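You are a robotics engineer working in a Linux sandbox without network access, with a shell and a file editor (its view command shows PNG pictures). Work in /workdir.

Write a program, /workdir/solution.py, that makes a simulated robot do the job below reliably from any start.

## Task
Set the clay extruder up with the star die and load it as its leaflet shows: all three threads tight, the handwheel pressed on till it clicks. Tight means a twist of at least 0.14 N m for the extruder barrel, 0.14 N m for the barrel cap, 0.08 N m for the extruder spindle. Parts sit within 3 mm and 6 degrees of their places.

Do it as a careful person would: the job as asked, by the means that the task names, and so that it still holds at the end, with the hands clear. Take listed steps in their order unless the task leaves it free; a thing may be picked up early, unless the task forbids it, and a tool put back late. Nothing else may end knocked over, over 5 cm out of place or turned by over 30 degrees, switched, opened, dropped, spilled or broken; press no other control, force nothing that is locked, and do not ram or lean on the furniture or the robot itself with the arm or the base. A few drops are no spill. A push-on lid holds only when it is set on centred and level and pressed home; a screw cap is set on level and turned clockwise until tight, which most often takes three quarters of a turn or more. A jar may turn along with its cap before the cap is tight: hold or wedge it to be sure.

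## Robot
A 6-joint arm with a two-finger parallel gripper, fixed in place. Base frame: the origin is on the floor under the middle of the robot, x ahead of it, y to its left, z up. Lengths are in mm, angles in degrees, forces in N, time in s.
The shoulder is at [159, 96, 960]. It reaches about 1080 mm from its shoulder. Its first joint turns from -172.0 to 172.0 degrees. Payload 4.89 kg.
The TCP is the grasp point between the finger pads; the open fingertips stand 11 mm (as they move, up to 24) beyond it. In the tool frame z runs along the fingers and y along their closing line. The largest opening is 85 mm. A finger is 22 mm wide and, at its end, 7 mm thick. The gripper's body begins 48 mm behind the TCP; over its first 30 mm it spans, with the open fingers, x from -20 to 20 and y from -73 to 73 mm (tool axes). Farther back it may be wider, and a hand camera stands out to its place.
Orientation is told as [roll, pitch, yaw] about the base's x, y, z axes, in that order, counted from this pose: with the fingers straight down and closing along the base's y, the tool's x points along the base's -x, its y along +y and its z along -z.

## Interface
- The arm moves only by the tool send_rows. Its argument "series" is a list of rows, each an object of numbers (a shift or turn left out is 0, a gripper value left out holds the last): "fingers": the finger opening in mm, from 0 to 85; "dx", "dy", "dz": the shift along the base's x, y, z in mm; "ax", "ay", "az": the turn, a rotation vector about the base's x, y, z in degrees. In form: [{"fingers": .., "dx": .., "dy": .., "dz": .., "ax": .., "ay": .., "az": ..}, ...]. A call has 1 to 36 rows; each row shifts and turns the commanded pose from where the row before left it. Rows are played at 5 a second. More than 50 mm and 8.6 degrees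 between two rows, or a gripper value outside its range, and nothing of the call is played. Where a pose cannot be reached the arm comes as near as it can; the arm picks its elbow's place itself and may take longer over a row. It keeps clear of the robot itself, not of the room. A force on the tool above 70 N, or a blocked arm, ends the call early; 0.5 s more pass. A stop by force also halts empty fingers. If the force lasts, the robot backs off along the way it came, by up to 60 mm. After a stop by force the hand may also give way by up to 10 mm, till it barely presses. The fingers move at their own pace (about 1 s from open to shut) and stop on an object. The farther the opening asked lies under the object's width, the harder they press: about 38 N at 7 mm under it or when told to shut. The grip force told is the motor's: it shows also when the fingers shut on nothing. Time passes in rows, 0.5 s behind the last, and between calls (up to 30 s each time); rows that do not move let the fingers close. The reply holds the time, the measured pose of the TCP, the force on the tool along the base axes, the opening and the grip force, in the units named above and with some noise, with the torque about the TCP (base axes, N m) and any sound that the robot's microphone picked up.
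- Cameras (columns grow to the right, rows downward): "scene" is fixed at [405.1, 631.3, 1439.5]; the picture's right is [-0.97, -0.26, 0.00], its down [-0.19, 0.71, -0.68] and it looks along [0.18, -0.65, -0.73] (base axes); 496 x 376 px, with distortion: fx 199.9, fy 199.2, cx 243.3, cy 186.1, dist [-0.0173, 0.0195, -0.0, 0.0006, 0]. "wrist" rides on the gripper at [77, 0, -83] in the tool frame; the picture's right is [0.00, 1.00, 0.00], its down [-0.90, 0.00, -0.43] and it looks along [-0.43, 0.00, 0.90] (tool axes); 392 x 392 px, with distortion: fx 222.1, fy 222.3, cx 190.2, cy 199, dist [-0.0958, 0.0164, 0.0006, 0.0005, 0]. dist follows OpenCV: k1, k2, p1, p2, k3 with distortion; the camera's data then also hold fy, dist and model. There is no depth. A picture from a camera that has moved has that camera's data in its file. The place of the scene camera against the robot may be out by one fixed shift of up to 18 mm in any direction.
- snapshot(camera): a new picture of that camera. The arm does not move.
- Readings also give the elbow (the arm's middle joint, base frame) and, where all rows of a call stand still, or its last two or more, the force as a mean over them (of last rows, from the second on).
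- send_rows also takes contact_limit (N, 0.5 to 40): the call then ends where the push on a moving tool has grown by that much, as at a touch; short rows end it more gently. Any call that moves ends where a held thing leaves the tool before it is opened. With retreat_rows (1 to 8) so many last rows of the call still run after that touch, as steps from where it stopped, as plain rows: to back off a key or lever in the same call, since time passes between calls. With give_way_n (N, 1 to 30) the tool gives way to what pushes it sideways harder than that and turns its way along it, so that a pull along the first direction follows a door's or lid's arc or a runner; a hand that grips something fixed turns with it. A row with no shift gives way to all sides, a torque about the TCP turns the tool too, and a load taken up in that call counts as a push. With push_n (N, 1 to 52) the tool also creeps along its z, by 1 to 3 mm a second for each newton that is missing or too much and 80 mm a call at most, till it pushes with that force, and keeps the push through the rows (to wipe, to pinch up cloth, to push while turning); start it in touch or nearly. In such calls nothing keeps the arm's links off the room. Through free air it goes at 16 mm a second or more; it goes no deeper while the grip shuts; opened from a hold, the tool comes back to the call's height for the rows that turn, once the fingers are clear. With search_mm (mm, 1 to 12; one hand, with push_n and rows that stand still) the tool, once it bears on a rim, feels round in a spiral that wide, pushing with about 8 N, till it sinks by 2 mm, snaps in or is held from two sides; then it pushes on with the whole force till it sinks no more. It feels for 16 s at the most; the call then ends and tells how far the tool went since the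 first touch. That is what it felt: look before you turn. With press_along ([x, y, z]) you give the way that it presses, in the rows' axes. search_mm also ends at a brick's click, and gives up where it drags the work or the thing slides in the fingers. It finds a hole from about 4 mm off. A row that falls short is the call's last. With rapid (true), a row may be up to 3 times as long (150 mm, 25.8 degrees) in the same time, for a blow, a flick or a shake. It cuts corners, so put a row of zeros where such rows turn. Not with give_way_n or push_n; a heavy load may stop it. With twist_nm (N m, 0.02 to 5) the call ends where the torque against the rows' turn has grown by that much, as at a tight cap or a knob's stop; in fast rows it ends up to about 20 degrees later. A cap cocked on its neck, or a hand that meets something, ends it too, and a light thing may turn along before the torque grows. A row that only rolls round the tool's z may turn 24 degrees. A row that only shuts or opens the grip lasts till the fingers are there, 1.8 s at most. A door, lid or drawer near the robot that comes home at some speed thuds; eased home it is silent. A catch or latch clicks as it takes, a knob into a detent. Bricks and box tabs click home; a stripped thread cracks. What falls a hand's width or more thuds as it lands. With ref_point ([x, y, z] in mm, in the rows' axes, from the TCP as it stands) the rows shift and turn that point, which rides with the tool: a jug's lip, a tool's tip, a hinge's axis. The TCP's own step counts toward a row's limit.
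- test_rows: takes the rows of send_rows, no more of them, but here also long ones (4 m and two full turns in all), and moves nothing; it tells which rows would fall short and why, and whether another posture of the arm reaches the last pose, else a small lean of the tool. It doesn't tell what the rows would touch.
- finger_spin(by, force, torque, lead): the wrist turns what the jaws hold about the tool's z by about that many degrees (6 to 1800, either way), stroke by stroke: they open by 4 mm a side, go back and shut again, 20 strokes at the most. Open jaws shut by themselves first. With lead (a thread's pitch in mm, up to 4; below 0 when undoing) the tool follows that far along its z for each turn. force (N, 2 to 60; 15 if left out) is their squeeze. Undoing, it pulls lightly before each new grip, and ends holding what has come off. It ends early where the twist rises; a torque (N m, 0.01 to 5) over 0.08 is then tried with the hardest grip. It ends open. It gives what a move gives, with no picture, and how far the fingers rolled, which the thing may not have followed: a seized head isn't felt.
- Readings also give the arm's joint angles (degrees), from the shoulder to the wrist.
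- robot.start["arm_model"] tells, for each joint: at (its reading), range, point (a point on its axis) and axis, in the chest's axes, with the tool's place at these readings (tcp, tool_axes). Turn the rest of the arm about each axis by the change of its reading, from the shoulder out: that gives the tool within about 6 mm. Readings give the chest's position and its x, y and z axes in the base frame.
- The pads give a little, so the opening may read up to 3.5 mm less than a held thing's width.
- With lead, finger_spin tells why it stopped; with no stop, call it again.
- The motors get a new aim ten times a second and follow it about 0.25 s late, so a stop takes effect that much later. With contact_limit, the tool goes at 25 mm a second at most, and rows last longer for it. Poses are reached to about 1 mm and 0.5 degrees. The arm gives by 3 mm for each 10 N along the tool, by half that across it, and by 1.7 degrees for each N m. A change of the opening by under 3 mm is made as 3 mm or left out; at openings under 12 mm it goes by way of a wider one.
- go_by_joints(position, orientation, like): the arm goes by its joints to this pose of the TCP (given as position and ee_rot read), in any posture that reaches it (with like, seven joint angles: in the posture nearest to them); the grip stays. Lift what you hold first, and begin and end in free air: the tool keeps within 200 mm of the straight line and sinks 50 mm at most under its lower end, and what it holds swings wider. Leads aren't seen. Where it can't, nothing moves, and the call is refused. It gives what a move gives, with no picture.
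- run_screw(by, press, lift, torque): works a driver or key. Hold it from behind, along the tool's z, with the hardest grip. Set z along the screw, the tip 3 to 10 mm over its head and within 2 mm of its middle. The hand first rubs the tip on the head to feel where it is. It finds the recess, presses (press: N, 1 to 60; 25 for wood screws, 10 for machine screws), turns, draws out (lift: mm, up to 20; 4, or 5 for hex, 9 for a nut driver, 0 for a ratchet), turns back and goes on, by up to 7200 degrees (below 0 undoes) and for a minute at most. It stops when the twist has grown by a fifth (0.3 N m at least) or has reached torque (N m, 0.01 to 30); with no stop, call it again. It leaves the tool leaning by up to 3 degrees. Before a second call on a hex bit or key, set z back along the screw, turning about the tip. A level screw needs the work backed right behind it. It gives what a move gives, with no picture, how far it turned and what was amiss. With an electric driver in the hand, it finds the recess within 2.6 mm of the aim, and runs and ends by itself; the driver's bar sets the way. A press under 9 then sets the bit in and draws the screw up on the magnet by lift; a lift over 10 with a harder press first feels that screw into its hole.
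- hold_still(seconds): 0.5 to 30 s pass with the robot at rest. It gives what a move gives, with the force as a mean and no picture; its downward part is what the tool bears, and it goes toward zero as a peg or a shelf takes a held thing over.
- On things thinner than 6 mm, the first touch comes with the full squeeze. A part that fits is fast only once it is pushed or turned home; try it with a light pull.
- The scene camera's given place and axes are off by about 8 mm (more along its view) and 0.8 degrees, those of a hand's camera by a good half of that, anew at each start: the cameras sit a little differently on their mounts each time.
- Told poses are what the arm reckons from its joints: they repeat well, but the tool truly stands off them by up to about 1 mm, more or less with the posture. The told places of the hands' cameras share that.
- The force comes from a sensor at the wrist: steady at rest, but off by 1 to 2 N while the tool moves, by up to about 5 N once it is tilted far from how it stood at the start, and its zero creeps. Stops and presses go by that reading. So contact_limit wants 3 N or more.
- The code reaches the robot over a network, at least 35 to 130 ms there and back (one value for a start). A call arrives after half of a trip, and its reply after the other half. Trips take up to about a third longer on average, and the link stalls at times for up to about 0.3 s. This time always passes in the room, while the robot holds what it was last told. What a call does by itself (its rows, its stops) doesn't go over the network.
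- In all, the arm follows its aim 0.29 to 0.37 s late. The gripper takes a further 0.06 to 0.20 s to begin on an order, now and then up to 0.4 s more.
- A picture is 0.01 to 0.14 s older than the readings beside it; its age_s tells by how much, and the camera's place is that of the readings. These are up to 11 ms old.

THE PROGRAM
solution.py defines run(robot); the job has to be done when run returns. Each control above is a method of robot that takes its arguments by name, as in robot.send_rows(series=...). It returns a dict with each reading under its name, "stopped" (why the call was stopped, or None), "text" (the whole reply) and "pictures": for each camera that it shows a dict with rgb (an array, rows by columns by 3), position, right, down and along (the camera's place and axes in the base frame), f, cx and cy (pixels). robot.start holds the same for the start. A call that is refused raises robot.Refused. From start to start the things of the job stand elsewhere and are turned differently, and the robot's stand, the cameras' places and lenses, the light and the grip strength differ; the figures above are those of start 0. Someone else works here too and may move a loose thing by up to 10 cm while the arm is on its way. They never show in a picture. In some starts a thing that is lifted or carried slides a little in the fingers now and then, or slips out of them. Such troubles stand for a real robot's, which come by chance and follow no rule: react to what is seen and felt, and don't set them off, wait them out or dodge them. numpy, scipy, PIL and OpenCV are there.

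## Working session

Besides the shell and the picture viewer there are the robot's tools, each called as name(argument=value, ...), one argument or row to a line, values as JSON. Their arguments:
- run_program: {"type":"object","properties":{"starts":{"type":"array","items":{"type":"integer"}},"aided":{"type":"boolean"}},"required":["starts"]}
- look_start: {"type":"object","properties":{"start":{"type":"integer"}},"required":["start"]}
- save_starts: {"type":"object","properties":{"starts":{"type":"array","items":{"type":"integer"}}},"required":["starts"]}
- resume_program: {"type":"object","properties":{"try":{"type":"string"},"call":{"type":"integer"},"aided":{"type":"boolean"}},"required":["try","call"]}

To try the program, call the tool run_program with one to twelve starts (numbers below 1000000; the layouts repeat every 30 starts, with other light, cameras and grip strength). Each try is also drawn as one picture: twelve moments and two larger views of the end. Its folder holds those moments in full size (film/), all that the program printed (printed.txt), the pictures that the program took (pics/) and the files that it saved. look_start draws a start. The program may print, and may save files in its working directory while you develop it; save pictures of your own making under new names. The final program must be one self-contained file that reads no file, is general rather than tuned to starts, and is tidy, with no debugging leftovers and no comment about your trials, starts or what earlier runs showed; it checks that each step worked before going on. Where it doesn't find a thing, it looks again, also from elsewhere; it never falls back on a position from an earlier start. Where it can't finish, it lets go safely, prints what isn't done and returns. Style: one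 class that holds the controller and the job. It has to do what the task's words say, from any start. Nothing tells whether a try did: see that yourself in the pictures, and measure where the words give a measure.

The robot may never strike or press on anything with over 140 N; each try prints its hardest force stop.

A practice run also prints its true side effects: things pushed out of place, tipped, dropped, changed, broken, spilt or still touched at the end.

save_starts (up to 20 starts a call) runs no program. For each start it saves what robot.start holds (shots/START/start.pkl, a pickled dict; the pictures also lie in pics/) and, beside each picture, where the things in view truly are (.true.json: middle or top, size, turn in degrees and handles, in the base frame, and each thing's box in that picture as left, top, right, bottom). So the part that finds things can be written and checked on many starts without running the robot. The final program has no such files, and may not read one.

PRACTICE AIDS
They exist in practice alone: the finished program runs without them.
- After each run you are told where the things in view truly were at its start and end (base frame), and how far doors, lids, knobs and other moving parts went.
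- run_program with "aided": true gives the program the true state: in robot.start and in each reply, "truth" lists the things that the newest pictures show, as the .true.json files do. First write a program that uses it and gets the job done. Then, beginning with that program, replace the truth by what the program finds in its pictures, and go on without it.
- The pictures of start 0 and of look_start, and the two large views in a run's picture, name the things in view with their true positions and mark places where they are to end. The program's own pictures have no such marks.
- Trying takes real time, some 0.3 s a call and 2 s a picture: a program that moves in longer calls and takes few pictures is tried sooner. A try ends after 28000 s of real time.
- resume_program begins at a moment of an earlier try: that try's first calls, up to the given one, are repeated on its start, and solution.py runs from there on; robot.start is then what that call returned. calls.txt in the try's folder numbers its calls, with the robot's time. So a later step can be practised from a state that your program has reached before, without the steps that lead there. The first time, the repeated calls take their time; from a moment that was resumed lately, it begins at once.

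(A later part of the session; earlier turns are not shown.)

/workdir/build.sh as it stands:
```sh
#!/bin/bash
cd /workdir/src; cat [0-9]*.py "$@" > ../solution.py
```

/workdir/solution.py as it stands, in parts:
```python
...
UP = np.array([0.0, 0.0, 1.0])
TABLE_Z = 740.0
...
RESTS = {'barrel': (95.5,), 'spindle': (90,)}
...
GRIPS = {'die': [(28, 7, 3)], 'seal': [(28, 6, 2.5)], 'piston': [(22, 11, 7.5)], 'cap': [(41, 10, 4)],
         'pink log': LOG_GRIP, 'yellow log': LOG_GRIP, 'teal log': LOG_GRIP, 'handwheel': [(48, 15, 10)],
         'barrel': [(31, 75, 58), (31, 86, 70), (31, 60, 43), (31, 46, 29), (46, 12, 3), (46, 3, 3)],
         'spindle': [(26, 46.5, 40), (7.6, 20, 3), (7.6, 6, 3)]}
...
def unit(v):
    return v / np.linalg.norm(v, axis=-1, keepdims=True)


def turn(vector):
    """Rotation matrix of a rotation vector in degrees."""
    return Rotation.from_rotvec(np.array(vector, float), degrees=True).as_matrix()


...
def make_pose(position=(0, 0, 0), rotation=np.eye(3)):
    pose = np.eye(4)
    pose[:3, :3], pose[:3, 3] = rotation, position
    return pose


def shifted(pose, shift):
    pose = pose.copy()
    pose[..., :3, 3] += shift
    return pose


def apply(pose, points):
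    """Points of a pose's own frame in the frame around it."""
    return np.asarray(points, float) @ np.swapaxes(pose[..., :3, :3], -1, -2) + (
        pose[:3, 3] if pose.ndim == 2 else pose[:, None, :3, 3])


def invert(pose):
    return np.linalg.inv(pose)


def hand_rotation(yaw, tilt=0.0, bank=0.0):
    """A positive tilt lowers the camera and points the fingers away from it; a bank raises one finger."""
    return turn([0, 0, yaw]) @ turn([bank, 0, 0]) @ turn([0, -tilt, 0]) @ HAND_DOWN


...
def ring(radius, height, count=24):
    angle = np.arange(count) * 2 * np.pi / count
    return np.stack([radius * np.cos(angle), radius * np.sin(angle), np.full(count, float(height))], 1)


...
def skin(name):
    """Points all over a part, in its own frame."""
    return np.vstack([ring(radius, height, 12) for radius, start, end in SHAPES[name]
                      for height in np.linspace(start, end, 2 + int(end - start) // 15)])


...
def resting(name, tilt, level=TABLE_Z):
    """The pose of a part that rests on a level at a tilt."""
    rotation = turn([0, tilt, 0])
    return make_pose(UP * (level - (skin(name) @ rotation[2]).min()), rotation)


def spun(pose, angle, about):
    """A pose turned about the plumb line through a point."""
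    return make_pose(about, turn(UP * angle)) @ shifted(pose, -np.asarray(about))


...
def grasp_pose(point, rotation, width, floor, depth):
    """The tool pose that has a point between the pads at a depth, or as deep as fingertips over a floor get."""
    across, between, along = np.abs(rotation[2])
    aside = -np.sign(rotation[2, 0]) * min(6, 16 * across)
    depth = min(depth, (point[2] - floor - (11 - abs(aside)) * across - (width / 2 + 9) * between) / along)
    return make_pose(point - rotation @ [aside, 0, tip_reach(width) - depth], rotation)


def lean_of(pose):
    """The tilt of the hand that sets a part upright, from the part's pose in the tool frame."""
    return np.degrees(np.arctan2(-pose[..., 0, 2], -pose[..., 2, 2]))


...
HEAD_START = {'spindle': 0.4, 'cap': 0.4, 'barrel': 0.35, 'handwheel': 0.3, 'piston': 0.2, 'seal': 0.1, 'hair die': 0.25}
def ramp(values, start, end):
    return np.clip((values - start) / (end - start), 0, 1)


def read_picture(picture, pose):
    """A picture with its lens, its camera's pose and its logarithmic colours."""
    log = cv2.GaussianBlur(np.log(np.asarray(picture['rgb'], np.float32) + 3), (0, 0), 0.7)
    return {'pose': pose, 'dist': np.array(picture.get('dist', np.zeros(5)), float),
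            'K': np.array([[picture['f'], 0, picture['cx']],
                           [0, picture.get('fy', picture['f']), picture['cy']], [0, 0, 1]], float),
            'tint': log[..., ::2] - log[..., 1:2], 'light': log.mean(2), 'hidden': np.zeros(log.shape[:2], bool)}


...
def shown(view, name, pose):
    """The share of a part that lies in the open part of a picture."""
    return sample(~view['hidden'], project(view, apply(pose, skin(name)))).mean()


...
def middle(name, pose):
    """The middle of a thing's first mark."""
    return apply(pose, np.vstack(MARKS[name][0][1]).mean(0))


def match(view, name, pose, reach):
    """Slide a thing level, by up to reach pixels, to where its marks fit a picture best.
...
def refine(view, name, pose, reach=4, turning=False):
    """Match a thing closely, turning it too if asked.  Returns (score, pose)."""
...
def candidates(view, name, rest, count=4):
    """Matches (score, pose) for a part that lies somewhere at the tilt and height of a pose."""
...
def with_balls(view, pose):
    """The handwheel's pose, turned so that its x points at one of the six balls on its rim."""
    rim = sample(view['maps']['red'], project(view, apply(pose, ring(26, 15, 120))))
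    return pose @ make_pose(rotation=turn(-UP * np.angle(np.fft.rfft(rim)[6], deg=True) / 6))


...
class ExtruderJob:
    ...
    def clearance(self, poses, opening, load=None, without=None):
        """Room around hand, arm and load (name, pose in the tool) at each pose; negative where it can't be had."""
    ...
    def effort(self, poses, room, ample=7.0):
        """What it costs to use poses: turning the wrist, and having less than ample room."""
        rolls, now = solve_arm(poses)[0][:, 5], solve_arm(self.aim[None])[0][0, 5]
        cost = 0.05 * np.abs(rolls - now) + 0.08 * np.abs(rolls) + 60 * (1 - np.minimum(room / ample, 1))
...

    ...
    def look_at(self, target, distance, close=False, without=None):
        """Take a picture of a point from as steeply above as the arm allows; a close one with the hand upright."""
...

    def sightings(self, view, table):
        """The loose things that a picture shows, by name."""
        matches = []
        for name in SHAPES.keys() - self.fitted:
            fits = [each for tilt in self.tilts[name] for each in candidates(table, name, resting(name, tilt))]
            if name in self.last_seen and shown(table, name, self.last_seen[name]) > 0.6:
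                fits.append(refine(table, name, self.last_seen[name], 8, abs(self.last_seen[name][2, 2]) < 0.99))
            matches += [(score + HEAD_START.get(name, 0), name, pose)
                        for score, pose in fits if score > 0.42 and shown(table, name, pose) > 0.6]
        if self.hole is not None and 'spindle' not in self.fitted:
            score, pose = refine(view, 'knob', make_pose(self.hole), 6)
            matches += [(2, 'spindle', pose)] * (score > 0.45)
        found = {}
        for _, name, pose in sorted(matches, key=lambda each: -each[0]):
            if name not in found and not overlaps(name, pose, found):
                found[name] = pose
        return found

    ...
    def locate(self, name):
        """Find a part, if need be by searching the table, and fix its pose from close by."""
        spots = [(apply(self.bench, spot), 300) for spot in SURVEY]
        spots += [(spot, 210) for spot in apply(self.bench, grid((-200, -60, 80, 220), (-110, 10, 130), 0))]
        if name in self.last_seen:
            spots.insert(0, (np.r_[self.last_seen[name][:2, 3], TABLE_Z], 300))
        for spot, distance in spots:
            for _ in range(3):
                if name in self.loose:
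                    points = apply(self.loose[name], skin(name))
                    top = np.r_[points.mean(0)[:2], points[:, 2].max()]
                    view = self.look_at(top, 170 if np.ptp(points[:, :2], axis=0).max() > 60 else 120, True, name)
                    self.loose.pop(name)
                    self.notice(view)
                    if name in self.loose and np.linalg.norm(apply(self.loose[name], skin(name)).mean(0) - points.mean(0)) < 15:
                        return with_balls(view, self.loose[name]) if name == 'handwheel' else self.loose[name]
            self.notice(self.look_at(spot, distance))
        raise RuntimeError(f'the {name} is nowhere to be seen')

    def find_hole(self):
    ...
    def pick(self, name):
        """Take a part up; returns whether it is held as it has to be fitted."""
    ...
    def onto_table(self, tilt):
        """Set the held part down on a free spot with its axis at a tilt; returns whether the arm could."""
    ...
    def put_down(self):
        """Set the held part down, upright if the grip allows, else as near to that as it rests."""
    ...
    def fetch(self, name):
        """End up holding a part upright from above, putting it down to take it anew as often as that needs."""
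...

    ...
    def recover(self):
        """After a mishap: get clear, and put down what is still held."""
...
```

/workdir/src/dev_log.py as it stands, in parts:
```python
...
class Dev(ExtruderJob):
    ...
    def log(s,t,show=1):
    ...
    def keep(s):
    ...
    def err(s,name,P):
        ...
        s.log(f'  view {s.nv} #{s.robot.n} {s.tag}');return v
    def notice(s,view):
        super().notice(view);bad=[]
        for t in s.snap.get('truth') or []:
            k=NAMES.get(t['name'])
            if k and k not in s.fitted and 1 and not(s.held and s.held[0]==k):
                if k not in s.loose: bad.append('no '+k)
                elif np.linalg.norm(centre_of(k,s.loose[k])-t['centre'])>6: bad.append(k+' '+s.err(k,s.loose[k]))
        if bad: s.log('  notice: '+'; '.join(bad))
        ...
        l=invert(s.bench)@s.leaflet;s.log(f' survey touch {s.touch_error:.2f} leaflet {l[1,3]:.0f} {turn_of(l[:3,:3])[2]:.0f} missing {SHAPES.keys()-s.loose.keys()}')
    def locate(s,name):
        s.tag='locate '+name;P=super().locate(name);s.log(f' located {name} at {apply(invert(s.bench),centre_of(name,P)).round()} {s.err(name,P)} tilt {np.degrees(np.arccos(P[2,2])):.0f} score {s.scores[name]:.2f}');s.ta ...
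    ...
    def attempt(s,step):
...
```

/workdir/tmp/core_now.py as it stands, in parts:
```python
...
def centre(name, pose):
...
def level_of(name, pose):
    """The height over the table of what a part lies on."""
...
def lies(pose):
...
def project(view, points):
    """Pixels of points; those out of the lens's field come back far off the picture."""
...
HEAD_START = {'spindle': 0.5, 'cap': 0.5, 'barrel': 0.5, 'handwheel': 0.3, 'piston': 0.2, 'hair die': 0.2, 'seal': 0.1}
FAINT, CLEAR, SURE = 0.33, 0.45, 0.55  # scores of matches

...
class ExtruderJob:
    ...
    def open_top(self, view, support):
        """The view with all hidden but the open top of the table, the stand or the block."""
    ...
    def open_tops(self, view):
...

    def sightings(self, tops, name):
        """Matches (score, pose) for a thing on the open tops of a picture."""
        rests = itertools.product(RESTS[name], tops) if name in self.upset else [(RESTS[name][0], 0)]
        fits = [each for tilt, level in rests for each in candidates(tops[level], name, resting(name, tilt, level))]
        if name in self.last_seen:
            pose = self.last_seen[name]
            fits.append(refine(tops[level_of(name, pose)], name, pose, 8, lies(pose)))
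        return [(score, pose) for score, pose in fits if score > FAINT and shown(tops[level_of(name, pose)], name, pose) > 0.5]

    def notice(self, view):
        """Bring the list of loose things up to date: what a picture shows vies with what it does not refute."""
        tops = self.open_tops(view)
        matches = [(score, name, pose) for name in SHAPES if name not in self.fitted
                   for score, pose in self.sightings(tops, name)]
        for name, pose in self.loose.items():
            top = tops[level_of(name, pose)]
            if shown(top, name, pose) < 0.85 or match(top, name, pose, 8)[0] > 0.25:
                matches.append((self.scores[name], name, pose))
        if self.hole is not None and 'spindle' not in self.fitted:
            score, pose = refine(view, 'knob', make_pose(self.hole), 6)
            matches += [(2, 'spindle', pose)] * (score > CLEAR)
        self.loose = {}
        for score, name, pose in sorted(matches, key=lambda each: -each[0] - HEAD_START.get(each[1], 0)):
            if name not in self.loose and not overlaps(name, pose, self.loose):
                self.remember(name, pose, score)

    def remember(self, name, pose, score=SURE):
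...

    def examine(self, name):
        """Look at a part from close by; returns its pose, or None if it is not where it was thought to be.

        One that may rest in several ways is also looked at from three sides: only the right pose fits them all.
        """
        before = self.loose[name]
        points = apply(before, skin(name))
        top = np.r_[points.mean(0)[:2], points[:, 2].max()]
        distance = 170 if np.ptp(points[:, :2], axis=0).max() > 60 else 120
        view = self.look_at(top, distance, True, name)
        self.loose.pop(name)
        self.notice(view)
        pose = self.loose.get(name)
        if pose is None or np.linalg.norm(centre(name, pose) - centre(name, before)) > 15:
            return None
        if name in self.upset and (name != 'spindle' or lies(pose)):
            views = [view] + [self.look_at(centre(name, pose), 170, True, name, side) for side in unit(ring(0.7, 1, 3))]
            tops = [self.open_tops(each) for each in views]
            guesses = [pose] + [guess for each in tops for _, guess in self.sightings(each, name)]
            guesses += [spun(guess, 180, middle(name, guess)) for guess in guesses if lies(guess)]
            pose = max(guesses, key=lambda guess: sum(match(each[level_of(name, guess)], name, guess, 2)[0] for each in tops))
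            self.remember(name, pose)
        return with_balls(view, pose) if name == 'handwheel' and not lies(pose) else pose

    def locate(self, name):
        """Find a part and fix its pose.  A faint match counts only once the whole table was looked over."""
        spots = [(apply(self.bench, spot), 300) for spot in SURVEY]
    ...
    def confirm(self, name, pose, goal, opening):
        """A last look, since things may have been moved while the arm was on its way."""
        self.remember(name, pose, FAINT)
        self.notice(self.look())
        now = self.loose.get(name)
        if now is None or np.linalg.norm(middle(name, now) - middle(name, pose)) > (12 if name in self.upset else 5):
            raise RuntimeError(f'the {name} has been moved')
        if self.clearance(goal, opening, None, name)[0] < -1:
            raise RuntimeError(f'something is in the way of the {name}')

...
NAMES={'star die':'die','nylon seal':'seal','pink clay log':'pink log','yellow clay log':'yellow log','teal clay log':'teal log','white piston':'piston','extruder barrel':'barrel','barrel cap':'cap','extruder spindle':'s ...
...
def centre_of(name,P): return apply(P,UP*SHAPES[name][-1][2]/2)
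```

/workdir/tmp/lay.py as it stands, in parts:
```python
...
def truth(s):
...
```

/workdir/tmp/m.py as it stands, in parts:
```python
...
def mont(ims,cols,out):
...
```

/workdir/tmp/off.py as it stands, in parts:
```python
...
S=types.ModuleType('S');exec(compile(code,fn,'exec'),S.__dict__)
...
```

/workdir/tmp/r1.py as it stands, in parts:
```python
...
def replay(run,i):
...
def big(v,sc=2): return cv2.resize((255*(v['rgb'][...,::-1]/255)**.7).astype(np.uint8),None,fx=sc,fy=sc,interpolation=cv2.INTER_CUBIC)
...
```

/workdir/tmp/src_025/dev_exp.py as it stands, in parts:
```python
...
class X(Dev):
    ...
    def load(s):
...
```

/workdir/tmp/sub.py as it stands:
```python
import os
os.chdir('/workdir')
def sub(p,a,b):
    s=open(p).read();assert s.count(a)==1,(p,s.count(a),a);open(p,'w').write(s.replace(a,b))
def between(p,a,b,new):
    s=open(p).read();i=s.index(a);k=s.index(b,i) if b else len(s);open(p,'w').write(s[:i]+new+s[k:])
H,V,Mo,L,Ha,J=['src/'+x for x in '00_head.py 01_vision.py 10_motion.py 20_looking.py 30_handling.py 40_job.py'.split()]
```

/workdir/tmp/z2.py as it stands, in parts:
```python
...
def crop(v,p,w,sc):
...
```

View /workdir/tmp/a.png

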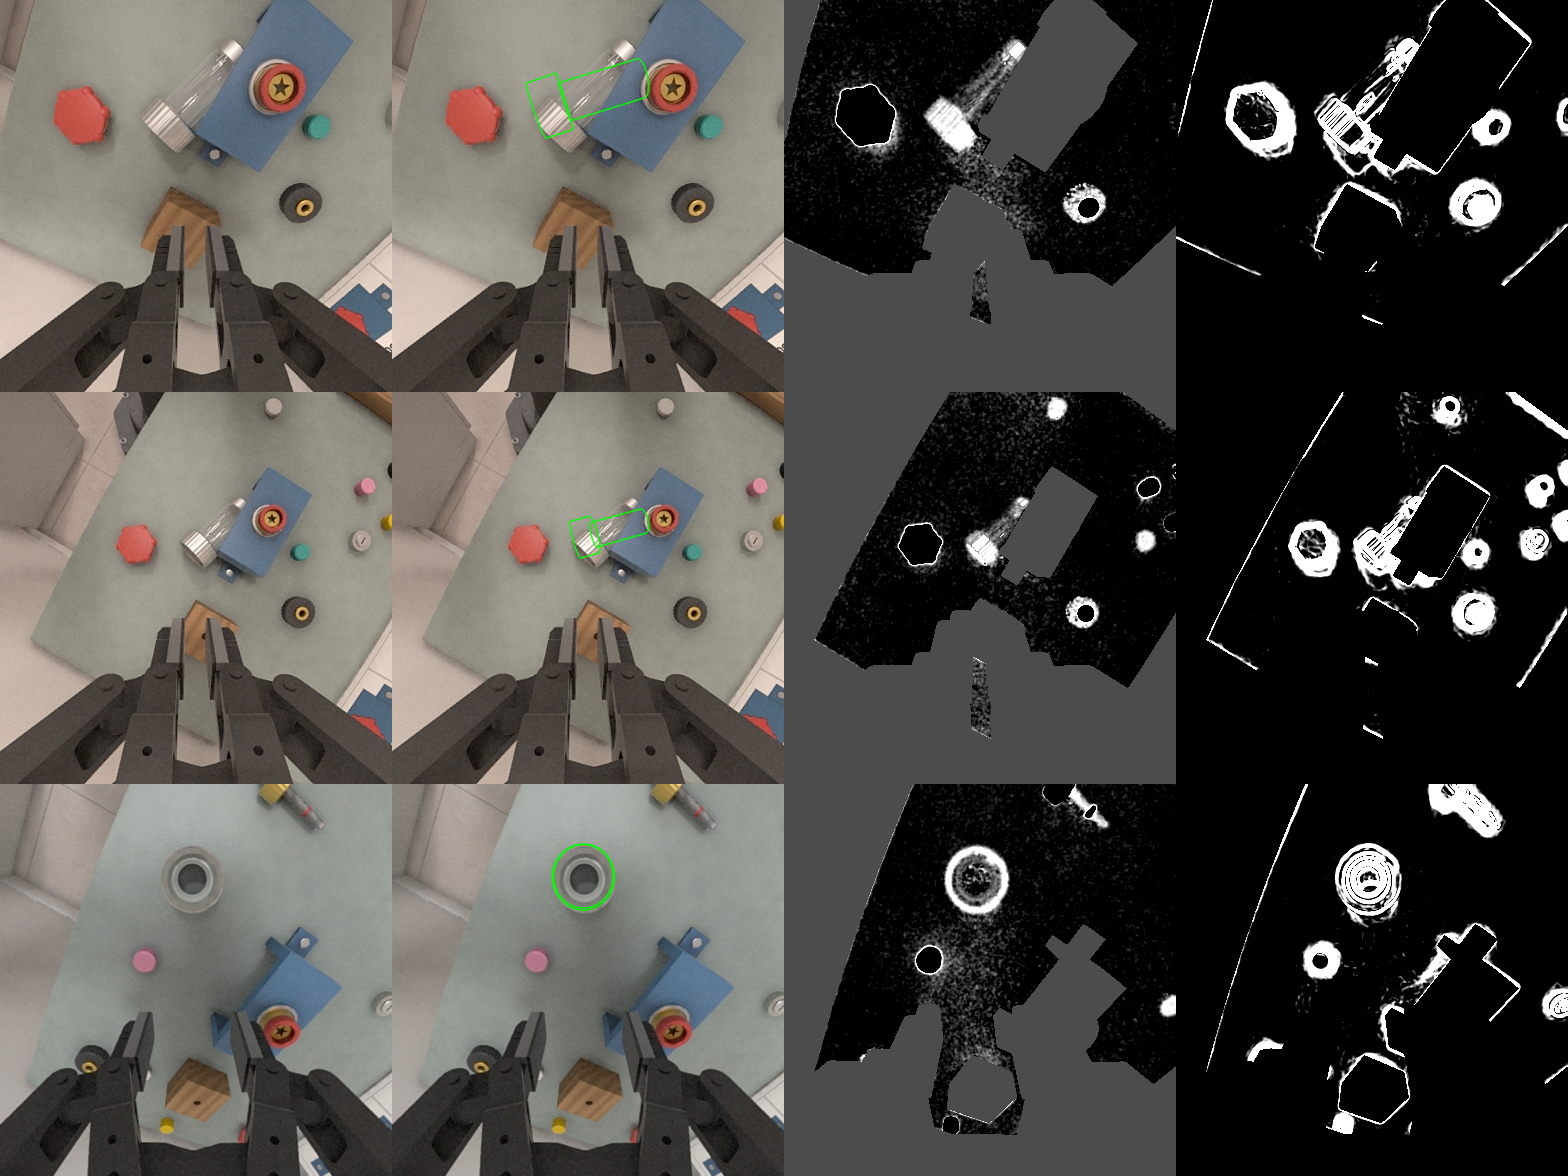

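```bash
cd /workdir && cat > tmp/ed3.py <<'EOF'
import sys;sys.path.insert(0,'/workdir/tmp')
from sub import *
between(L,"    def sightings(","    def notice(","""    def sightings(self, tops, name):
        \"\"\"Matches (score, pose) for a thing on the open tops of a picture.\"\"\"
        fits, rests = [], [(RESTS[name][0], 0)]
        if name in self.last_seen:
            pose = self.last_seen[name]
            level, tilt = level_of(name, pose), np.degrees(np.arccos(np.clip(pose[2, 2], -1, 1)))
            fits, rests = [refine(tops[level], name, pose, 8, lies(pose))], [(tilt, level)]
        for tilt, level in itertools.product(RESTS[name], tops) if name in self.upset else rests:
            fits += candidates(tops[level], name, resting(name, tilt, level))
        return [(score, pose) for score, pose in fits if score > FAINT and shown(tops[level_of(name, pose)], name, pose) > 0.5]

""")
sub(L,"""key=lambda each: -each[0] - HEAD_START.get(each[1], 0)):""","""key=lambda each: -merit(*each[:2])):""")
sub(V,"""def read_picture(""","""def merit(score, name):
    return score + HEAD_START.get(name, 0) * ramp(score, FAINT, CLEAR)


def read_picture(""")
sub(V,"FAINT, CLEAR, SURE = 0.33, 0.45, 0.55","FAINT, CLEAR, SURE = 0.3, 0.44, 0.6")
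between(L,"    def examine(","    def locate(","""    def examine(self, name):
        \"\"\"Look at a part from close by; returns its pose, or None if it is not where it was thought to be.\"\"\"
        points = apply(self.loose[name], skin(name))
        spot, large = points.mean(0), np.ptp(points[:, :2], axis=0).max() > 60
        view = self.look_at(np.r_[spot[:2], points[:, 2].max()], 170 if large else 120, True, name)
        self.loose.pop(name)
        self.notice(view)
        if name not in self.loose or np.linalg.norm(centre(name, self.loose[name]) - spot) > (60 if name in self.upset else 15):
            return None
        if name in self.upset:
            self.look_around(name, view)
        pose = self.loose[name]
        return with_balls(view, pose) if name == 'handwheel' and not lies(pose) else pose

    def look_around(self, name, view):
        \"\"\"Tell how a part rests by also looking at it from three sides: only the right pose fits every picture.\"\"\"
        spot = centre(name, self.loose[name])
        views = [view] + [self.look_at(spot, 170, True, name, side) for side in unit(ring(0.7, 1, 3))]
        tops = [self.open_tops(each) for each in views]
        guesses = [self.loose[name]] + [guess for each in tops for _, guess in self.sightings(each, name)]
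        guesses += [spun(guess, 180, middle(name, guess)) for guess in guesses if lies(guess)]
        scores = [np.mean([match(each[level_of(name, guess)], name, guess, 2)[0] for each in tops]) for guess in guesses]
        self.remember(name, guesses[np.argmax(scores)], max(scores))
        self.upset.discard(name)

""")
sub(L,"""            matches += [(2, 'spindle', pose)] * (score > CLEAR)
""","""            if score > CLEAR:
                matches.append((2, 'spindle', pose))
                self.upset.discard('spindle')
""")
sub(L,"""            self.notice(self.look_at(spot, distance))
        self.upset.add(name)
""","""            if count:
                self.upset.add(name)
            self.notice(self.look_at(spot, distance))
""")
sub(Ha,"> (12 if name in self.upset else 5):","> 5:")
EOF
python tmp/ed3.py && cat > src/dev_flip.py <<'EOF'


class Flip(Dev):
    def grasps(s,name,pose):
        pl=super().grasps(name,pose)
        if s.want is None: return pl
        shifted_pose=pose@make_pose(rotation=turn([0,0,0]))
        g=GRIPS[name];GRIPS[name]=[(-50,0,0)]*0+g
        out=[]
        width,height,floor=g[0]
        heading=np.degrees(np.arctan2(*pose[1::-1,2 if lies(pose) else 0]))
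        for tilt in (45,-45):
            for yaw in heading+np.arange(0,360,180 if lies(pose) else 60):
                P=grasp_pose(apply(pose,UP*height),hand_rotation(yaw,tilt),width,TABLE_Z+2.5,10)
                lean=lean_of(invert(P)@pose)
                if lies(pose) and abs(lean)<90: continue
                room=np.min([s.clearance(shifted(P,UP*b),width+20,None,name) for b in (0,15,45)],0)
                c=s.effort(P[None],room)[0]
                if np.isfinite(c): out.append((c,P,UP,width+20,g[0]))
        return out
    def flip(s,name,tilt):
        s.want=tilt;s.pick(name);s.want=None
        if s.held:
            ok=s.onto_table(np.copysign(tilt,lean_of(s.held[1])));s.log(f' FLIP {name} {tilt} {ok}',2)
            if not ok: s.put_down()
    def truth_tilt(s,name): return s.truth[name]['tilt']
    def locate(s,name):
        P=super().locate(name);s.log(f" {name}: seen tilt {np.degrees(np.arccos(P[2,2])):.0f} true {s.truth[name]['tilt']:.0f} score {s.scores[name]:.2f} {s.err(name,P)}",2);return P
    def run(s):
        s.want=None;s.attempt(s.prepare)
        for name in PLAN[int(abs(s.robot.start['position'][0])*10)%1] if 0 else PLAN[WHO(s)]:
            try:
                s.keep();s.flip(name,90)
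                if 180 in RESTS[name]: s.flip(name,180)
                s.fetch(name);s.put_down()
            except RuntimeError as e:
                s.log(f'!! {name} {e}',2);s.recover()
PLAN=[['die','pink log','seal'],['cap','piston'],['handwheel','yellow log']]
def WHO(s):
    p=np.array(s.robot.start['position'])
    return int(np.argmin([np.linalg.norm(p-q) for q in STARTS]))
def run(robot):
    j=Flip(robot)
    try: j.run()
    except Exception: j.log(traceback.format_exc(),2)
    print(f'real {time.time()-j.t0:.0f}s calls {j.robot.n}')
EOF
python - <<'EOF'
import pickle
P=[pickle.load(open(f'/workdir/shots/{s}/start.pkl','rb'))['position'] for s in (0,5,9)];print(P)
open('/workdir/src/dev_flip.py','a').write(f'STARTS={P}\n')
EOF
head -3 runs/025_start30/calls.txt; ./build.sh dev_base.py dev_log.py dev_flip.py && python -c "import solution" && python -m pyflakes solution.py 2>/dev/null | head
```

```text
[[532.9, -293.4, 1072.6], [571.6, 302.3, 1074.9], [478.2, 235.2, 1001.6]]
1 0.1 s snapshot
2 3.8 s send_rows
3 3.9 s snapshot
```

run_program(
  starts=[0,5,9],
  aided=true,
)

```text
start 0: the program ran to its end; ended at 960 s after 408 calls; force stops 0; side effects: none; picture: runs/026_start0/film.png
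truly, at the start (base frame, mm): star die middle [530.0, 135.0, 746.0], turned 60.0 degrees; nylon seal middle [760.0, 329.0, 744.0], turned 124.0 degrees; pink clay log middle [687.0, 229.0, 748.0], turned 117.0 degrees; yellow clay log middle [626.0, 260.0, 748.0], turned -90.0 degrees; teal clay log middle [731.0, 199.0, 748.0], turned -142.0 degrees; white piston middle [962.0, 121.0, 747.0], turned -86.0 degrees; extruder barrel middle [818.0, 141.0, 760.0], turned -94.0 degrees; barrel cap middle [558.0, 240.0, 750.0], turned 177.0 degrees; extruder spindle middle [619.0, 60.0, 753.0], turned 103.0 degrees; red handwheel middle [909.0, 75.0, 750.0], turned 156.0 degrees
truly, at the end (base frame, mm): star die middle [684.0, -52.0, 754.0], turned 75.0 degrees; nylon seal middle [528.0, 132.0, 754.0], turned 90.0 degrees; pink clay log middle [684.0, -52.0, 775.0], turned 5.0 degrees; yellow clay log middle [626.0, 260.0, 748.0], turned -90.0 degrees; teal clay log middle [731.0, 199.0, 748.0], turned -142.0 degrees; white piston middle [962.0, 121.0, 747.0], turned -86.0 degrees; extruder barrel middle [818.0, 141.0, 760.0], turned -94.0 degrees; barrel cap middle [558.0, 240.0, 750.0], turned 177.0 degrees; extruder spindle middle [619.0, 60.0, 753.0], turned 103.0 degrees; red handwheel middle [909.0, 75.0, 750.0], turned 156.0 degrees; green lid middle [405.0, 234.0, 746.0], turned -45.0 degrees; red lid middle [354.0, 286.0, 746.0], turned -45.0 degrees; ribbon die middle [747.0, 274.0, 746.0], turned -45.0 degrees; hair die middle [663.0, 359.0, 746.0], turned -45.0 degrees; purple lid middle [302.0, 337.0, 746.0], turned -45.0 degrees; spindle block middle [811.0, 33.0, 758.0], turned -45.0 degrees
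 die: seen tilt 0 true 0 score 0.60 err[ 0.9 -0.8  0.5] ang0
 FLIP die 90 True
 die: seen tilt 90 true 90 score 0.60 err[ 1.1 -0.7  0. ] ang91
 FLIP die 180 False
 die: seen tilt 90 true 90 score 0.60 err[ 0.8 -0.1  0. ] ang90
 die: seen tilt 90 true 90 score 0.60 err[ 0.2 -0.3  0. ] ang90
 die: seen tilt 90 true 90 score 0.60 err[ 1.  -0.7 -0. ] ang91
 die: seen tilt 90 true 90 score 0.60 err[ 0.5 -0.5  0. ] ang90
 die: seen tilt 90 true 90 score 0.60 err[ 0.7 -0.7 -0. ] ang90
 die: seen tilt 90 true 90 score 0.60 err[ 0.1 -0.  -0. ] ang90
!! die the die could not be taken from above
 pink log: seen tilt 0 true 0 score 0.60 err[-0.2  0.2  0. ] ang0
 FLIP pink log 90 True
 pink log: seen tilt 0 true 0 score 0.60 err[ 0.9 -0.5  0. ] ang0
 seal: seen tilt 0 true 0 score 0.60 err[ 0.5 -0.3  0.5] ang0
 FLIP seal 90 True
 seal: seen tilt 90 true 90 score 0.60 err[ 0.3 -0.5 -0. ] ang90
 seal: seen tilt 90 true 90 score 0.60 err[0.5 0.2 0. ] ang91
 seal: seen tilt 90 true 90 score 0.60 err[0.7 0.1 0. ] ang91
 seal: seen tilt 90 true 90 score 0.60 err[0.3 0.6 0. ] ang89
 seal: seen tilt 90 true 90 score 0.60 err[-0.1  0.4  0. ] ang90
 seal: seen tilt 90 true 90 score 0.60 err[ 0.6 -0.2  0. ] ang91
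!! seal the seal could not be taken from above
real 877s calls 408

start 5: the program ran to its end; ended at 307 s after 115 calls; force stops 0; side effects: none; picture: runs/026_start5/film.png
truly, at the start (base frame, mm): star die middle [664.0, 27.0, 746.0], turned -63.0 degrees; nylon seal middle [892.0, 120.0, 744.0], turned 157.0 degrees; pink clay log middle [584.0, 193.0, 748.0], turned 29.0 degrees; yellow clay log middle [610.0, 57.0, 748.0], turned -156.0 degrees; teal clay log middle [519.0, 143.0, 748.0], turned -156.0 degrees; white piston middle [460.0, 169.0, 747.0], turned -166.0 degrees; extruder barrel middle [761.0, -74.0, 760.0], turned 163.0 degrees; barrel cap middle [831.0, 144.0, 750.0], turned -127.0 degrees; extruder spindle middle [758.0, 172.0, 753.0], turned -173.0 degrees; red handwheel middle [641.0, 251.0, 750.0], turned 6.0 degrees; hair die middle [663.0, 359.0, 746.0], turned -45.0 degrees; wooden tray middle [546.0, 447.0, 752.0], turned -45.0 degrees; green lid middle [405.0, 234.0, 746.0], turned -45.0 degrees; ribbon die middle [747.0, 274.0, 746.0], turned -45.0 degrees; red lid middle [354.0, 286.0, 746.0], turned -45.0 degrees; clay tub strip middle [355.0, 390.0, 755.0], turned -45.0 degrees
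truly, at the end (base frame, mm): 
 cap: seen tilt 0 true 0 score 0.60 err[-0.2  1.1  0. ] ang0
 FLIP cap 90 True
!! cap the cap is nowhere to be seen
 piston: seen tilt 0 true 0 score 0.60 
 FLIP piston 90 True
 piston: seen tilt 90 true 0 score 0.58 
!! piston the piston has been moved
real 289s calls 115

start 9: the program ran to its end; ended at 312 s after 136 calls; force stops 0; side effects: none; picture: runs/026_start9/film.png
truly, at the start (base frame, mm): star die middle [806.0, 279.0, 746.0], turned -138.0 degrees; nylon seal middle [827.0, -20.0, 744.0], turned 144.0 degrees; pink clay log middle [768.0, 23.0, 748.0], turned 64.0 degrees; yellow clay log middle [677.0, 149.0, 748.0], turned -21.0 degrees; teal clay log middle [691.0, -4.0, 748.0], turned -46.0 degrees; white piston middle [656.0, 99.0, 747.0], turned 91.0 degrees; extruder barrel middle [891.0, 116.0, 760.0], turned -3.0 degrees; barrel cap middle [905.0, -129.0, 750.0], turned 82.0 degrees; extruder spindle middle [1032.0, 51.0, 753.0], turned 55.0 degrees; red handwheel middle [930.0, 199.0, 750.0], turned -166.0 degrees; red lid middle [460.0, 250.0, 746.0], turned -45.0 degrees; green lid middle [511.0, 199.0, 746.0], turned -45.0 degrees; purple lid middle [408.0, 302.0, 746.0], turned -45.0 degrees; clay tub strip middle [461.0, 355.0, 755.0], turned -45.0 degrees; blue lid middle [356.0, 354.0, 746.0], turned -45.0 degrees; wooden tray middle [652.0, 412.0, 752.0], turned -45.0 degrees
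truly, at the end (base frame, mm): star die middle [806.0, 279.0, 746.0], turned -138.0 degrees; nylon seal middle [827.0, -20.0, 744.0], turned 144.0 degrees; pink clay log middle [768.0, 23.0, 748.0], turned 64.0 degrees; yellow clay log middle [635.0, 182.0, 748.0], turned -75.0 degrees; teal clay log middle [691.0, -4.0, 748.0], turned -46.0 degrees; white piston middle [656.0, 99.0, 747.0], turned 91.0 degrees; extruder barrel middle [891.0, 116.0, 760.0], turned -3.0 degrees; barrel cap middle [905.0, -129.0, 750.0], turned 82.0 degrees; extruder spindle middle [1032.0, 51.0, 753.0], turned 55.0 degrees; red handwheel middle [719.0, 239.0, 750.0], turned -165.0 degrees; green lid middle [511.0, 199.0, 746.0], turned -45.0 degrees; red lid middle [460.0, 250.0, 746.0], turned -45.0 degrees; ribbon die middle [853.0, 238.0, 746.0], turned -45.0 degrees; wooden tray middle [652.0, 412.0, 752.0], turned -45.0 degrees; clay tub strip middle [461.0, 355.0, 755.0], turned -45.0 degrees; purple lid middle [408.0, 302.0, 746.0], turned -45.0 degrees
 handwheel: seen tilt 0 true 0 score 0.60 err[-0.3 -1.1  0.5] ang0
 FLIP handwheel 90 True
 handwheel: seen tilt 0 true 0 score 0.60 err[ 0.7 -0.5  0.5] ang0
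 FLIP handwheel 180 False
 handwheel: seen tilt 0 true 0 score 0.60 err[-0.2 -1.1  0.5] ang0
 yellow log: seen tilt 0 true 0 score 0.60 err[-0.8 -0.4  0. ] ang0
 FLIP yellow log 90 True
 yellow log: seen tilt 0 true 0 score 0.60 err[-0.3 -1.1  0. ] ang0
real 272s calls 136
```

```bash
cd /workdir && sed -n '38,110p' runs/026_start0/log.txt | grep -v "^   #.*{'n': [0-9]*} " | cut -c1-170; echo ----; sed -n '38,200p' runs/026_start5/log.txt | grep -v "^   #" | cut -c1-170
```

```text
 located die at [-120. -117.    6.] err[ 0.9 -0.8  0.5] ang0 tilt 0 score 0.60
 die: seen tilt 0 true 0 score 0.60 err[ 0.9 -0.8  0.5] ang0
   #35 t91 {'n': 1, 'fingers': 48.0} p[-129.2 -125.1   71.6] F[0.7, -0.7, 1.2] Tz0.07 w47.5 
  view 15 #36 pick die
   #40 t102 {'contact_limit': 6, 'n': 11} p[-128.1 -125.    27.8] F[1.1, -0.8, 1.4] Tz0.1 w47.5 
   #41 t103 {'n': 1, 'fingers': 18.0} p[-128.2 -125.    28. ] F[0.7, -0.9, 1.7] Tz0.12 w27.5 
 grip die (28, 7, 3) lean 45 in [11.35  0.   28.19] w 27.5
   #42 t106 {'contact_limit': 15, 'n': 10} p[-128.  -124.7   72.3] F[1.2, -1.0, 0.0] Tz0.09 w27.5 
  view 16 #43 lifted die
 lifted die err[ 1.2  0.1 -0.2] ang0
  view 17 #48 hover die
 hover die err[-0.3 -0.4 -0.7] ang90
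   #49 t121 {'contact_limit': 4, 'n': 13} p[ 110.7 -120.9   26.6] F[-1.3, 1.5, -1.7] Tz0.16 w27.5 
   #50 t122 {'n': 1, 'fingers': 41.5} p[ 110.8 -120.8   26.6] F[-0.9, 1.4, -1.1] Tz0.14 w41.5 
 FLIP die 90 True
  view 18 #53 locate die
  view 19 #55 locate die
  view 20 #57 locate die
  view 21 #59 locate die
 located die at [ 105. -141.   14.] err[ 1.1 -0.7  0. ] ang91 tilt 90 score 0.60
 die: seen tilt 90 true 90 score 0.60 err[ 1.1 -0.7  0. ] ang91
   #61 t154 {'n': 1, 'fingers': 48.0} p[ 102.7 -145.3   73. ] F[1.1, -1.4, 0.7] Tz0.2 w48.5 
  view 22 #62 pick die
   #64 t162 {'contact_limit': 6, 'n': 11} p[ 102.9 -145.3   28.5] F[0.9, -1.7, 0.9] Tz0.22 w48.5 
   #65 t164 {'n': 1, 'fingers': 18.0} p[ 102.9 -145.3   28.6] F[0.7, -1.7, 0.9] Tz0.22 w27.2 
 grip die (28, 7, 3) lean 135 in [11.42  0.    9.23] w 27.2
   #66 t167 {'contact_limit': 15, 'n': 10} p[ 102.6 -145.2   73. ] F[0.9, -1.6, 0.2] Tz0.2 w27.2 
  view 23 #67 lifted die
 lifted die err[1.1 0.1 0.4] ang91
 FLIP die 180 False
  view 24 #72 hover die
 hover die err[ 0.8 -0.3  0.3] ang91
   #73 t178 {'contact_limit': 4, 'n': 18} p[ 115.5 -143.1   28.8] F[0.8, 0.2, 1.9] Tz-0.04 w27.2 stopped in row 13: the force on the tool changed by as much as was asked;
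   #74 t179 {'n': 1, 'fingers': 41.2} p[ 115.5 -143.1   28.8] F[0.5, -0.1, 1.4] Tz-0.01 w41.2 
  view 25 #77 locate die
  view 26 #79 locate die
  view 27 #81 locate die
  view 28 #83 locate die
 located die at [ 120. -141.   14.] err[ 0.8 -0.1  0. ] ang90 tilt 90 score 0.60
 die: seen tilt 90 true 90 score 0.60 err[ 0.8 -0.1  0. ] ang90
   #85 t212 {'n': 1, 'fingers': 48.0} p[ 130.6 -134.6   71.8] F[-0.7, 0.2, -0.6] Tz0.02 w48.0 
  view 29 #86 pick die
   #88 t219 {'contact_limit': 6, 'n': 11} p[ 120.1 -140.5   27.9] F[-0.7, 0.0, -0.7] Tz0.0 w48.0 
   #89 t220 {'n': 1, 'fingers': 18.0} p[ 120.2 -140.6   28.1] F[-0.4, 0.0, 0.0] Tz0.02 w27.2 
 grip die (28, 7, 3) lean 75 in [ 2.94  0.   15.39] w 27.2
   #90 t223 {'contact_limit': 15, 'n': 10} p[ 130.6 -134.2   71.2] F[-0.9, 0.2, -1.3] Tz-0.01 w27.2 
  view 30 #91 lifted die
----
 located cap at [ 85. 102.  10.] err[-0.2  1.1  0. ] ang0 tilt 0 score 0.60
 cap: seen tilt 0 true 0 score 0.60 err[-0.2  1.1  0. ] ang0
  view 15 #36 pick cap
 grip cap (41, 10, 4) lean 45 in [12.89 -0.   23.76] w 41.5
  view 16 #41 lifted cap
 lifted cap err[ 0.2  1.1 -0.1] ang0
  view 17 #44 hover cap
 hover cap err[ 0.9 -0.1  0.5] ang90
 FLIP cap 90 True
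  view 18 #49 locate cap
  view 19 #51 locate cap
  view 20 #53 locate cap
  view 21 #55 locate cap
  view 22 #57 locate cap
  view 23 #59 locate cap
  view 24 #61 locate cap
  view 25 #63 locate cap
  view 26 #65 locate cap
  view 27 #67 locate cap
  view 28 #69 locate cap
  view 29 #71 locate cap
  view 30 #73 locate cap
  view 31 #75 locate cap
  view 32 #77 locate cap
  view 33 #79 locate cap
  view 34 #81 locate cap
  view 35 #83 locate cap
!! cap the cap is nowhere to be seen
  view 36 #86 locate piston
 located piston at [-194. -142.    7.]  tilt 0 score 0.60
 piston: seen tilt 0 true 0 score 0.60 
  view 37 #89 pick piston
 grip piston (22, 11, 7.5) lean -45 in [-13.97   0.    25.59] w 21.6
  view 38 #95 lifted piston
 lifted piston 
  view 39 #98 hover piston
 hover piston 
 FLIP piston 90 True
  view 40 #103 locate piston
  view 41 #106 locate piston
  view 42 #109 locate piston
  view 43 #111 locate piston
 located piston at [-182.  -38.   11.]  tilt 90 score 0.58
 piston: seen tilt 90 true 0 score 0.58 
  view 44 #114 pick piston
!! piston the piston has been moved
```

View /workdir/runs/026_start5/film.png

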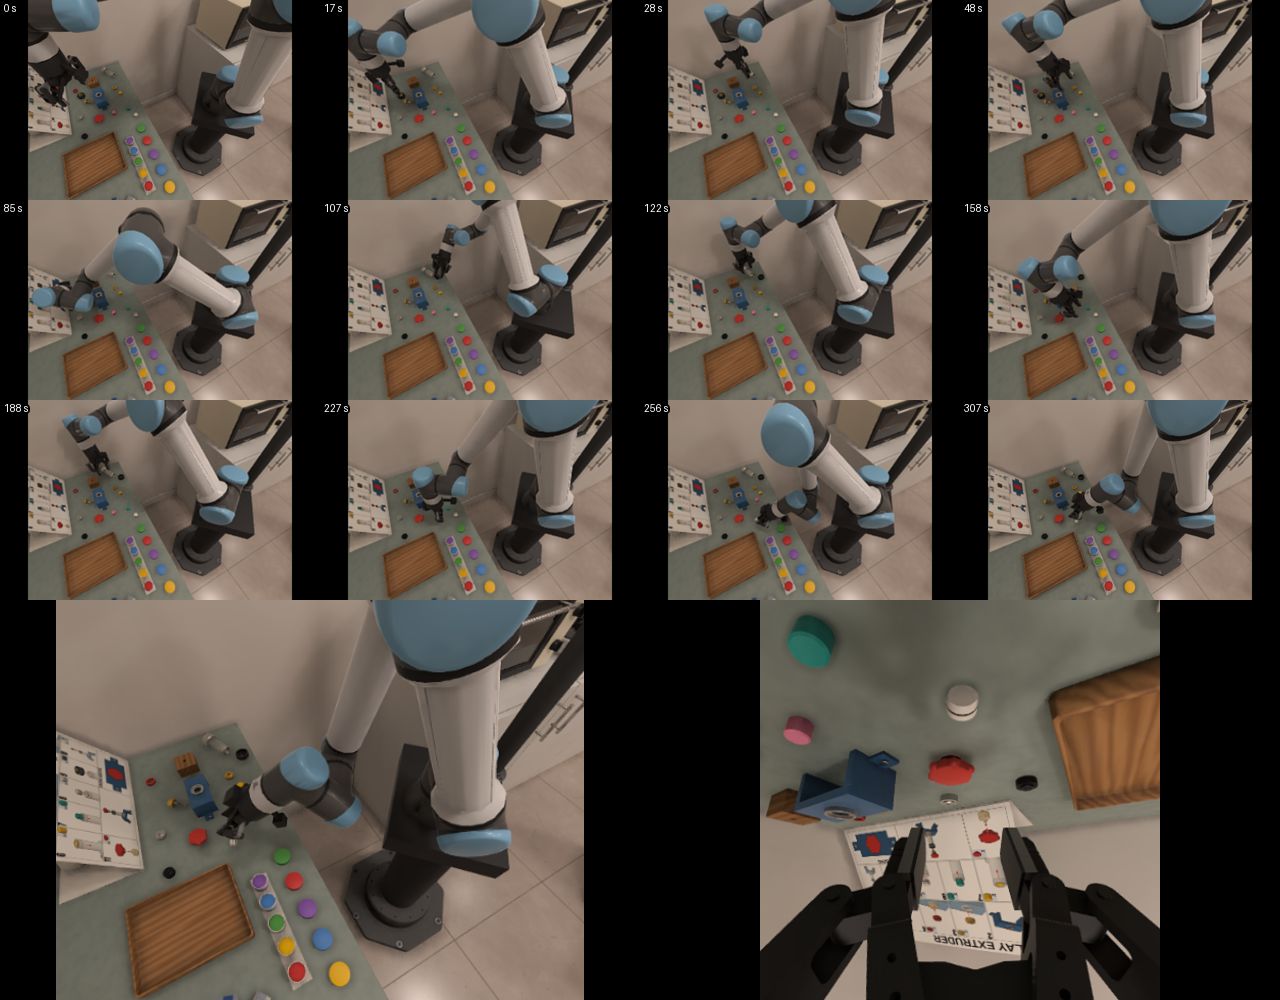

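```bash
cd /workdir/tmp && grep -n "notice\|FLIP\|!!\| grip " ../runs/026_start0/log.txt | cut -c1-140 | sed -n 1,40p; cat > c1.py <<'EOF'
from r1 import *
ims=[]
for a in sys.argv[3:]:
    j,v,d=replay(*a.split(':'));name=[k for k in S.SHAPES if k.startswith(sys.argv[1])][0]
    T=[x for x in d['truth'] if S.NAMES.get(x['name'])==name]
    c=np.array(T[0]['centre'],float) if T else S.centre(name,j.last_seen[name])
    p=S.project(v,c);im=big(v,1);crop=lambda im:cv2.resize(cv2.getRectSubPix(im,(110,110),(float(p[0]),float(p[1]))),None,fx=2,fy=2,interpolation=cv2.INTER_CUBIC)
    ims+=[crop(im)]+[crop((np.clip(v['maps'][k] if k!='edge' else np.linalg.norm(v['maps'][k],axis=2),0,1)*255).astype(np.uint8)[...,None].repeat(3,2)) for k in sys.argv[2].split(',') if k]
    t=j.open_top(v,S.TABLE)
    print(a,[(tl,round(s,2),int(np.linalg.norm(S.centre_of(name,P)-c))) for tl in S.RESTS[name] for s,P in S.candidates(t,name,S.resting(name,tl))[:2]])
mont(ims,6,'a.png')
EOF
OMP_NUM_THREADS=1 python c1.py cap brass,black 026_start5:18 026_start5:19 026_start5:21 026_start5:30; cp a.png b.png;  OMP_NUM_THREADS=1 python c1.py piston grey,white 026_start5:36 026_start5:40 026_start5:41 026_start5:42 026_start5:43 026_start5:44; python -c "
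import cv2,numpy as np
cv2.imwrite('a.png',np.vstack([cv2.imread('b.png'),cv2.imread('a.png')]))"
```

```text
48: grip die (28, 7, 3) lean 45 in [11.35  0.   28.19] w 27.5
61: FLIP die 90 True
78: grip die (28, 7, 3) lean 135 in [11.42  0.    9.23] w 27.2
82: FLIP die 180 False
108: grip die (28, 7, 3) lean 75 in [ 2.94  0.   15.39] w 27.2
135: grip die (28, 7, 3) lean 75 in [ 2.89 -0.   15.82] w 27.2
162: grip die (28, 7, 3) lean 75 in [ 2.55 -0.   15.18] w 27.2
189: grip die (28, 7, 3) lean 75 in [ 2.57 -0.   14.85] w 27.2
218: grip die (28, 7, 3) lean 75 in [ 2.99 -0.   14.4 ] w 27.2
246: grip die (28, 7, 3) lean 75 in [ 2.56  0.   15.41] w 27.2
257:!! die the die could not be taken from above
270: grip pink log (21.2, 13, 9) lean -45 in [-15.44  -0.    23.87] w 20.8
281: FLIP pink log 90 True
284:  notice: die err[-55.   89.9  -7.5] ang90
297:  notice: die err[-55.   89.9  -7.5] ang90
303: grip pink log (21.2, 13, 9) lean -0 in [-0.12 -0.   33.7 ] w 21.2
319:  notice: die err[-55.   89.9  -7.5] ang90; pink log err[  1.6  -0.5 -27. ] ang0
325:  notice: die err[-55.   89.9  -7.5] ang90; pink log err[  1.6  -0.5 -27. ] ang0
329: grip seal (28, 6, 2.5) lean -45 in [-10.44  -0.    29.06] w 26.8
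340: FLIP seal 90 True
343:  notice: die err[-55.   89.9  -7.5] ang90; pink log err[  1.6  -0.5 -27. ] ang0
355:  notice: die err[-6.1  3.   0. ] ang94; no pink log
359: grip seal (28, 6, 2.5) lean -45 in [ 2.16 -0.   17.69] w 27.5
372:  notice: die err[-6.1  3.   0. ] ang94; no pink log
384:  notice: die err[-6.1  3.   0. ] ang94; no pink log
389: grip seal (28, 6, 2.5) lean 60 in [-0.57  0.   17.01] w 27.5
402:  notice: die err[-6.1  3.   0. ] ang94; no pink log
414:  notice: die err[-6.1  3.   0. ] ang94; no pink log
418: grip seal (28, 6, 2.5) lean 60 in [-0.84  0.   16.84] w 27.5
431:  notice: die err[-6.1  3.   0. ] ang94; no pink log
443:  notice: die err[-6.1  3.   0. ] ang94; no pink log
447: grip seal (28, 6, 2.5) lean 60 in [-1.45  0.   17.66] w 27.5
462:  notice: die err[-6.1  3.   0. ] ang94; no pink log
474:  notice: die err[-6.1  3.   0. ] ang94; no pink log
478: grip seal (28, 6, 2.5) lean 60 in [-0.44 -0.   17.25] w 27.5
491:  notice: die err[-6.1  3.   0. ] ang94; no pink log
503:  notice: die err[-6.5  3.3  0. ] ang95; no pink log
507: grip seal (28, 6, 2.5) lean -45 in [ 1.7  -0.   17.45] w 27.5
518:!! seal the seal could not be taken from above
026_start5:18 []
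026_start5:19 [(0, 0.29, 239), (90, 0.31, 229)]
026_start5:21 []
026_start5:30 [(0, 0.25, 253)]
026_start5:36 [(0, 0.85, 0), (90, 0.52, 4)]
026_start5:40 [(0, 0.49, 5), (90, 0.67, 2)]
026_start5:41 [(0, 0.39, 4), (90, 0.44, 0)]
026_start5:42 [(0, 0.47, 4), (90, 0.6, 0)]
026_start5:43 [(0, 0.51, 4), (0, 0.28, 209), (90, 0.62, 0), (90, 0.26, 202)]
026_start5:44 [(0, 0.28, 8), (90, 0.26, 1)]
```

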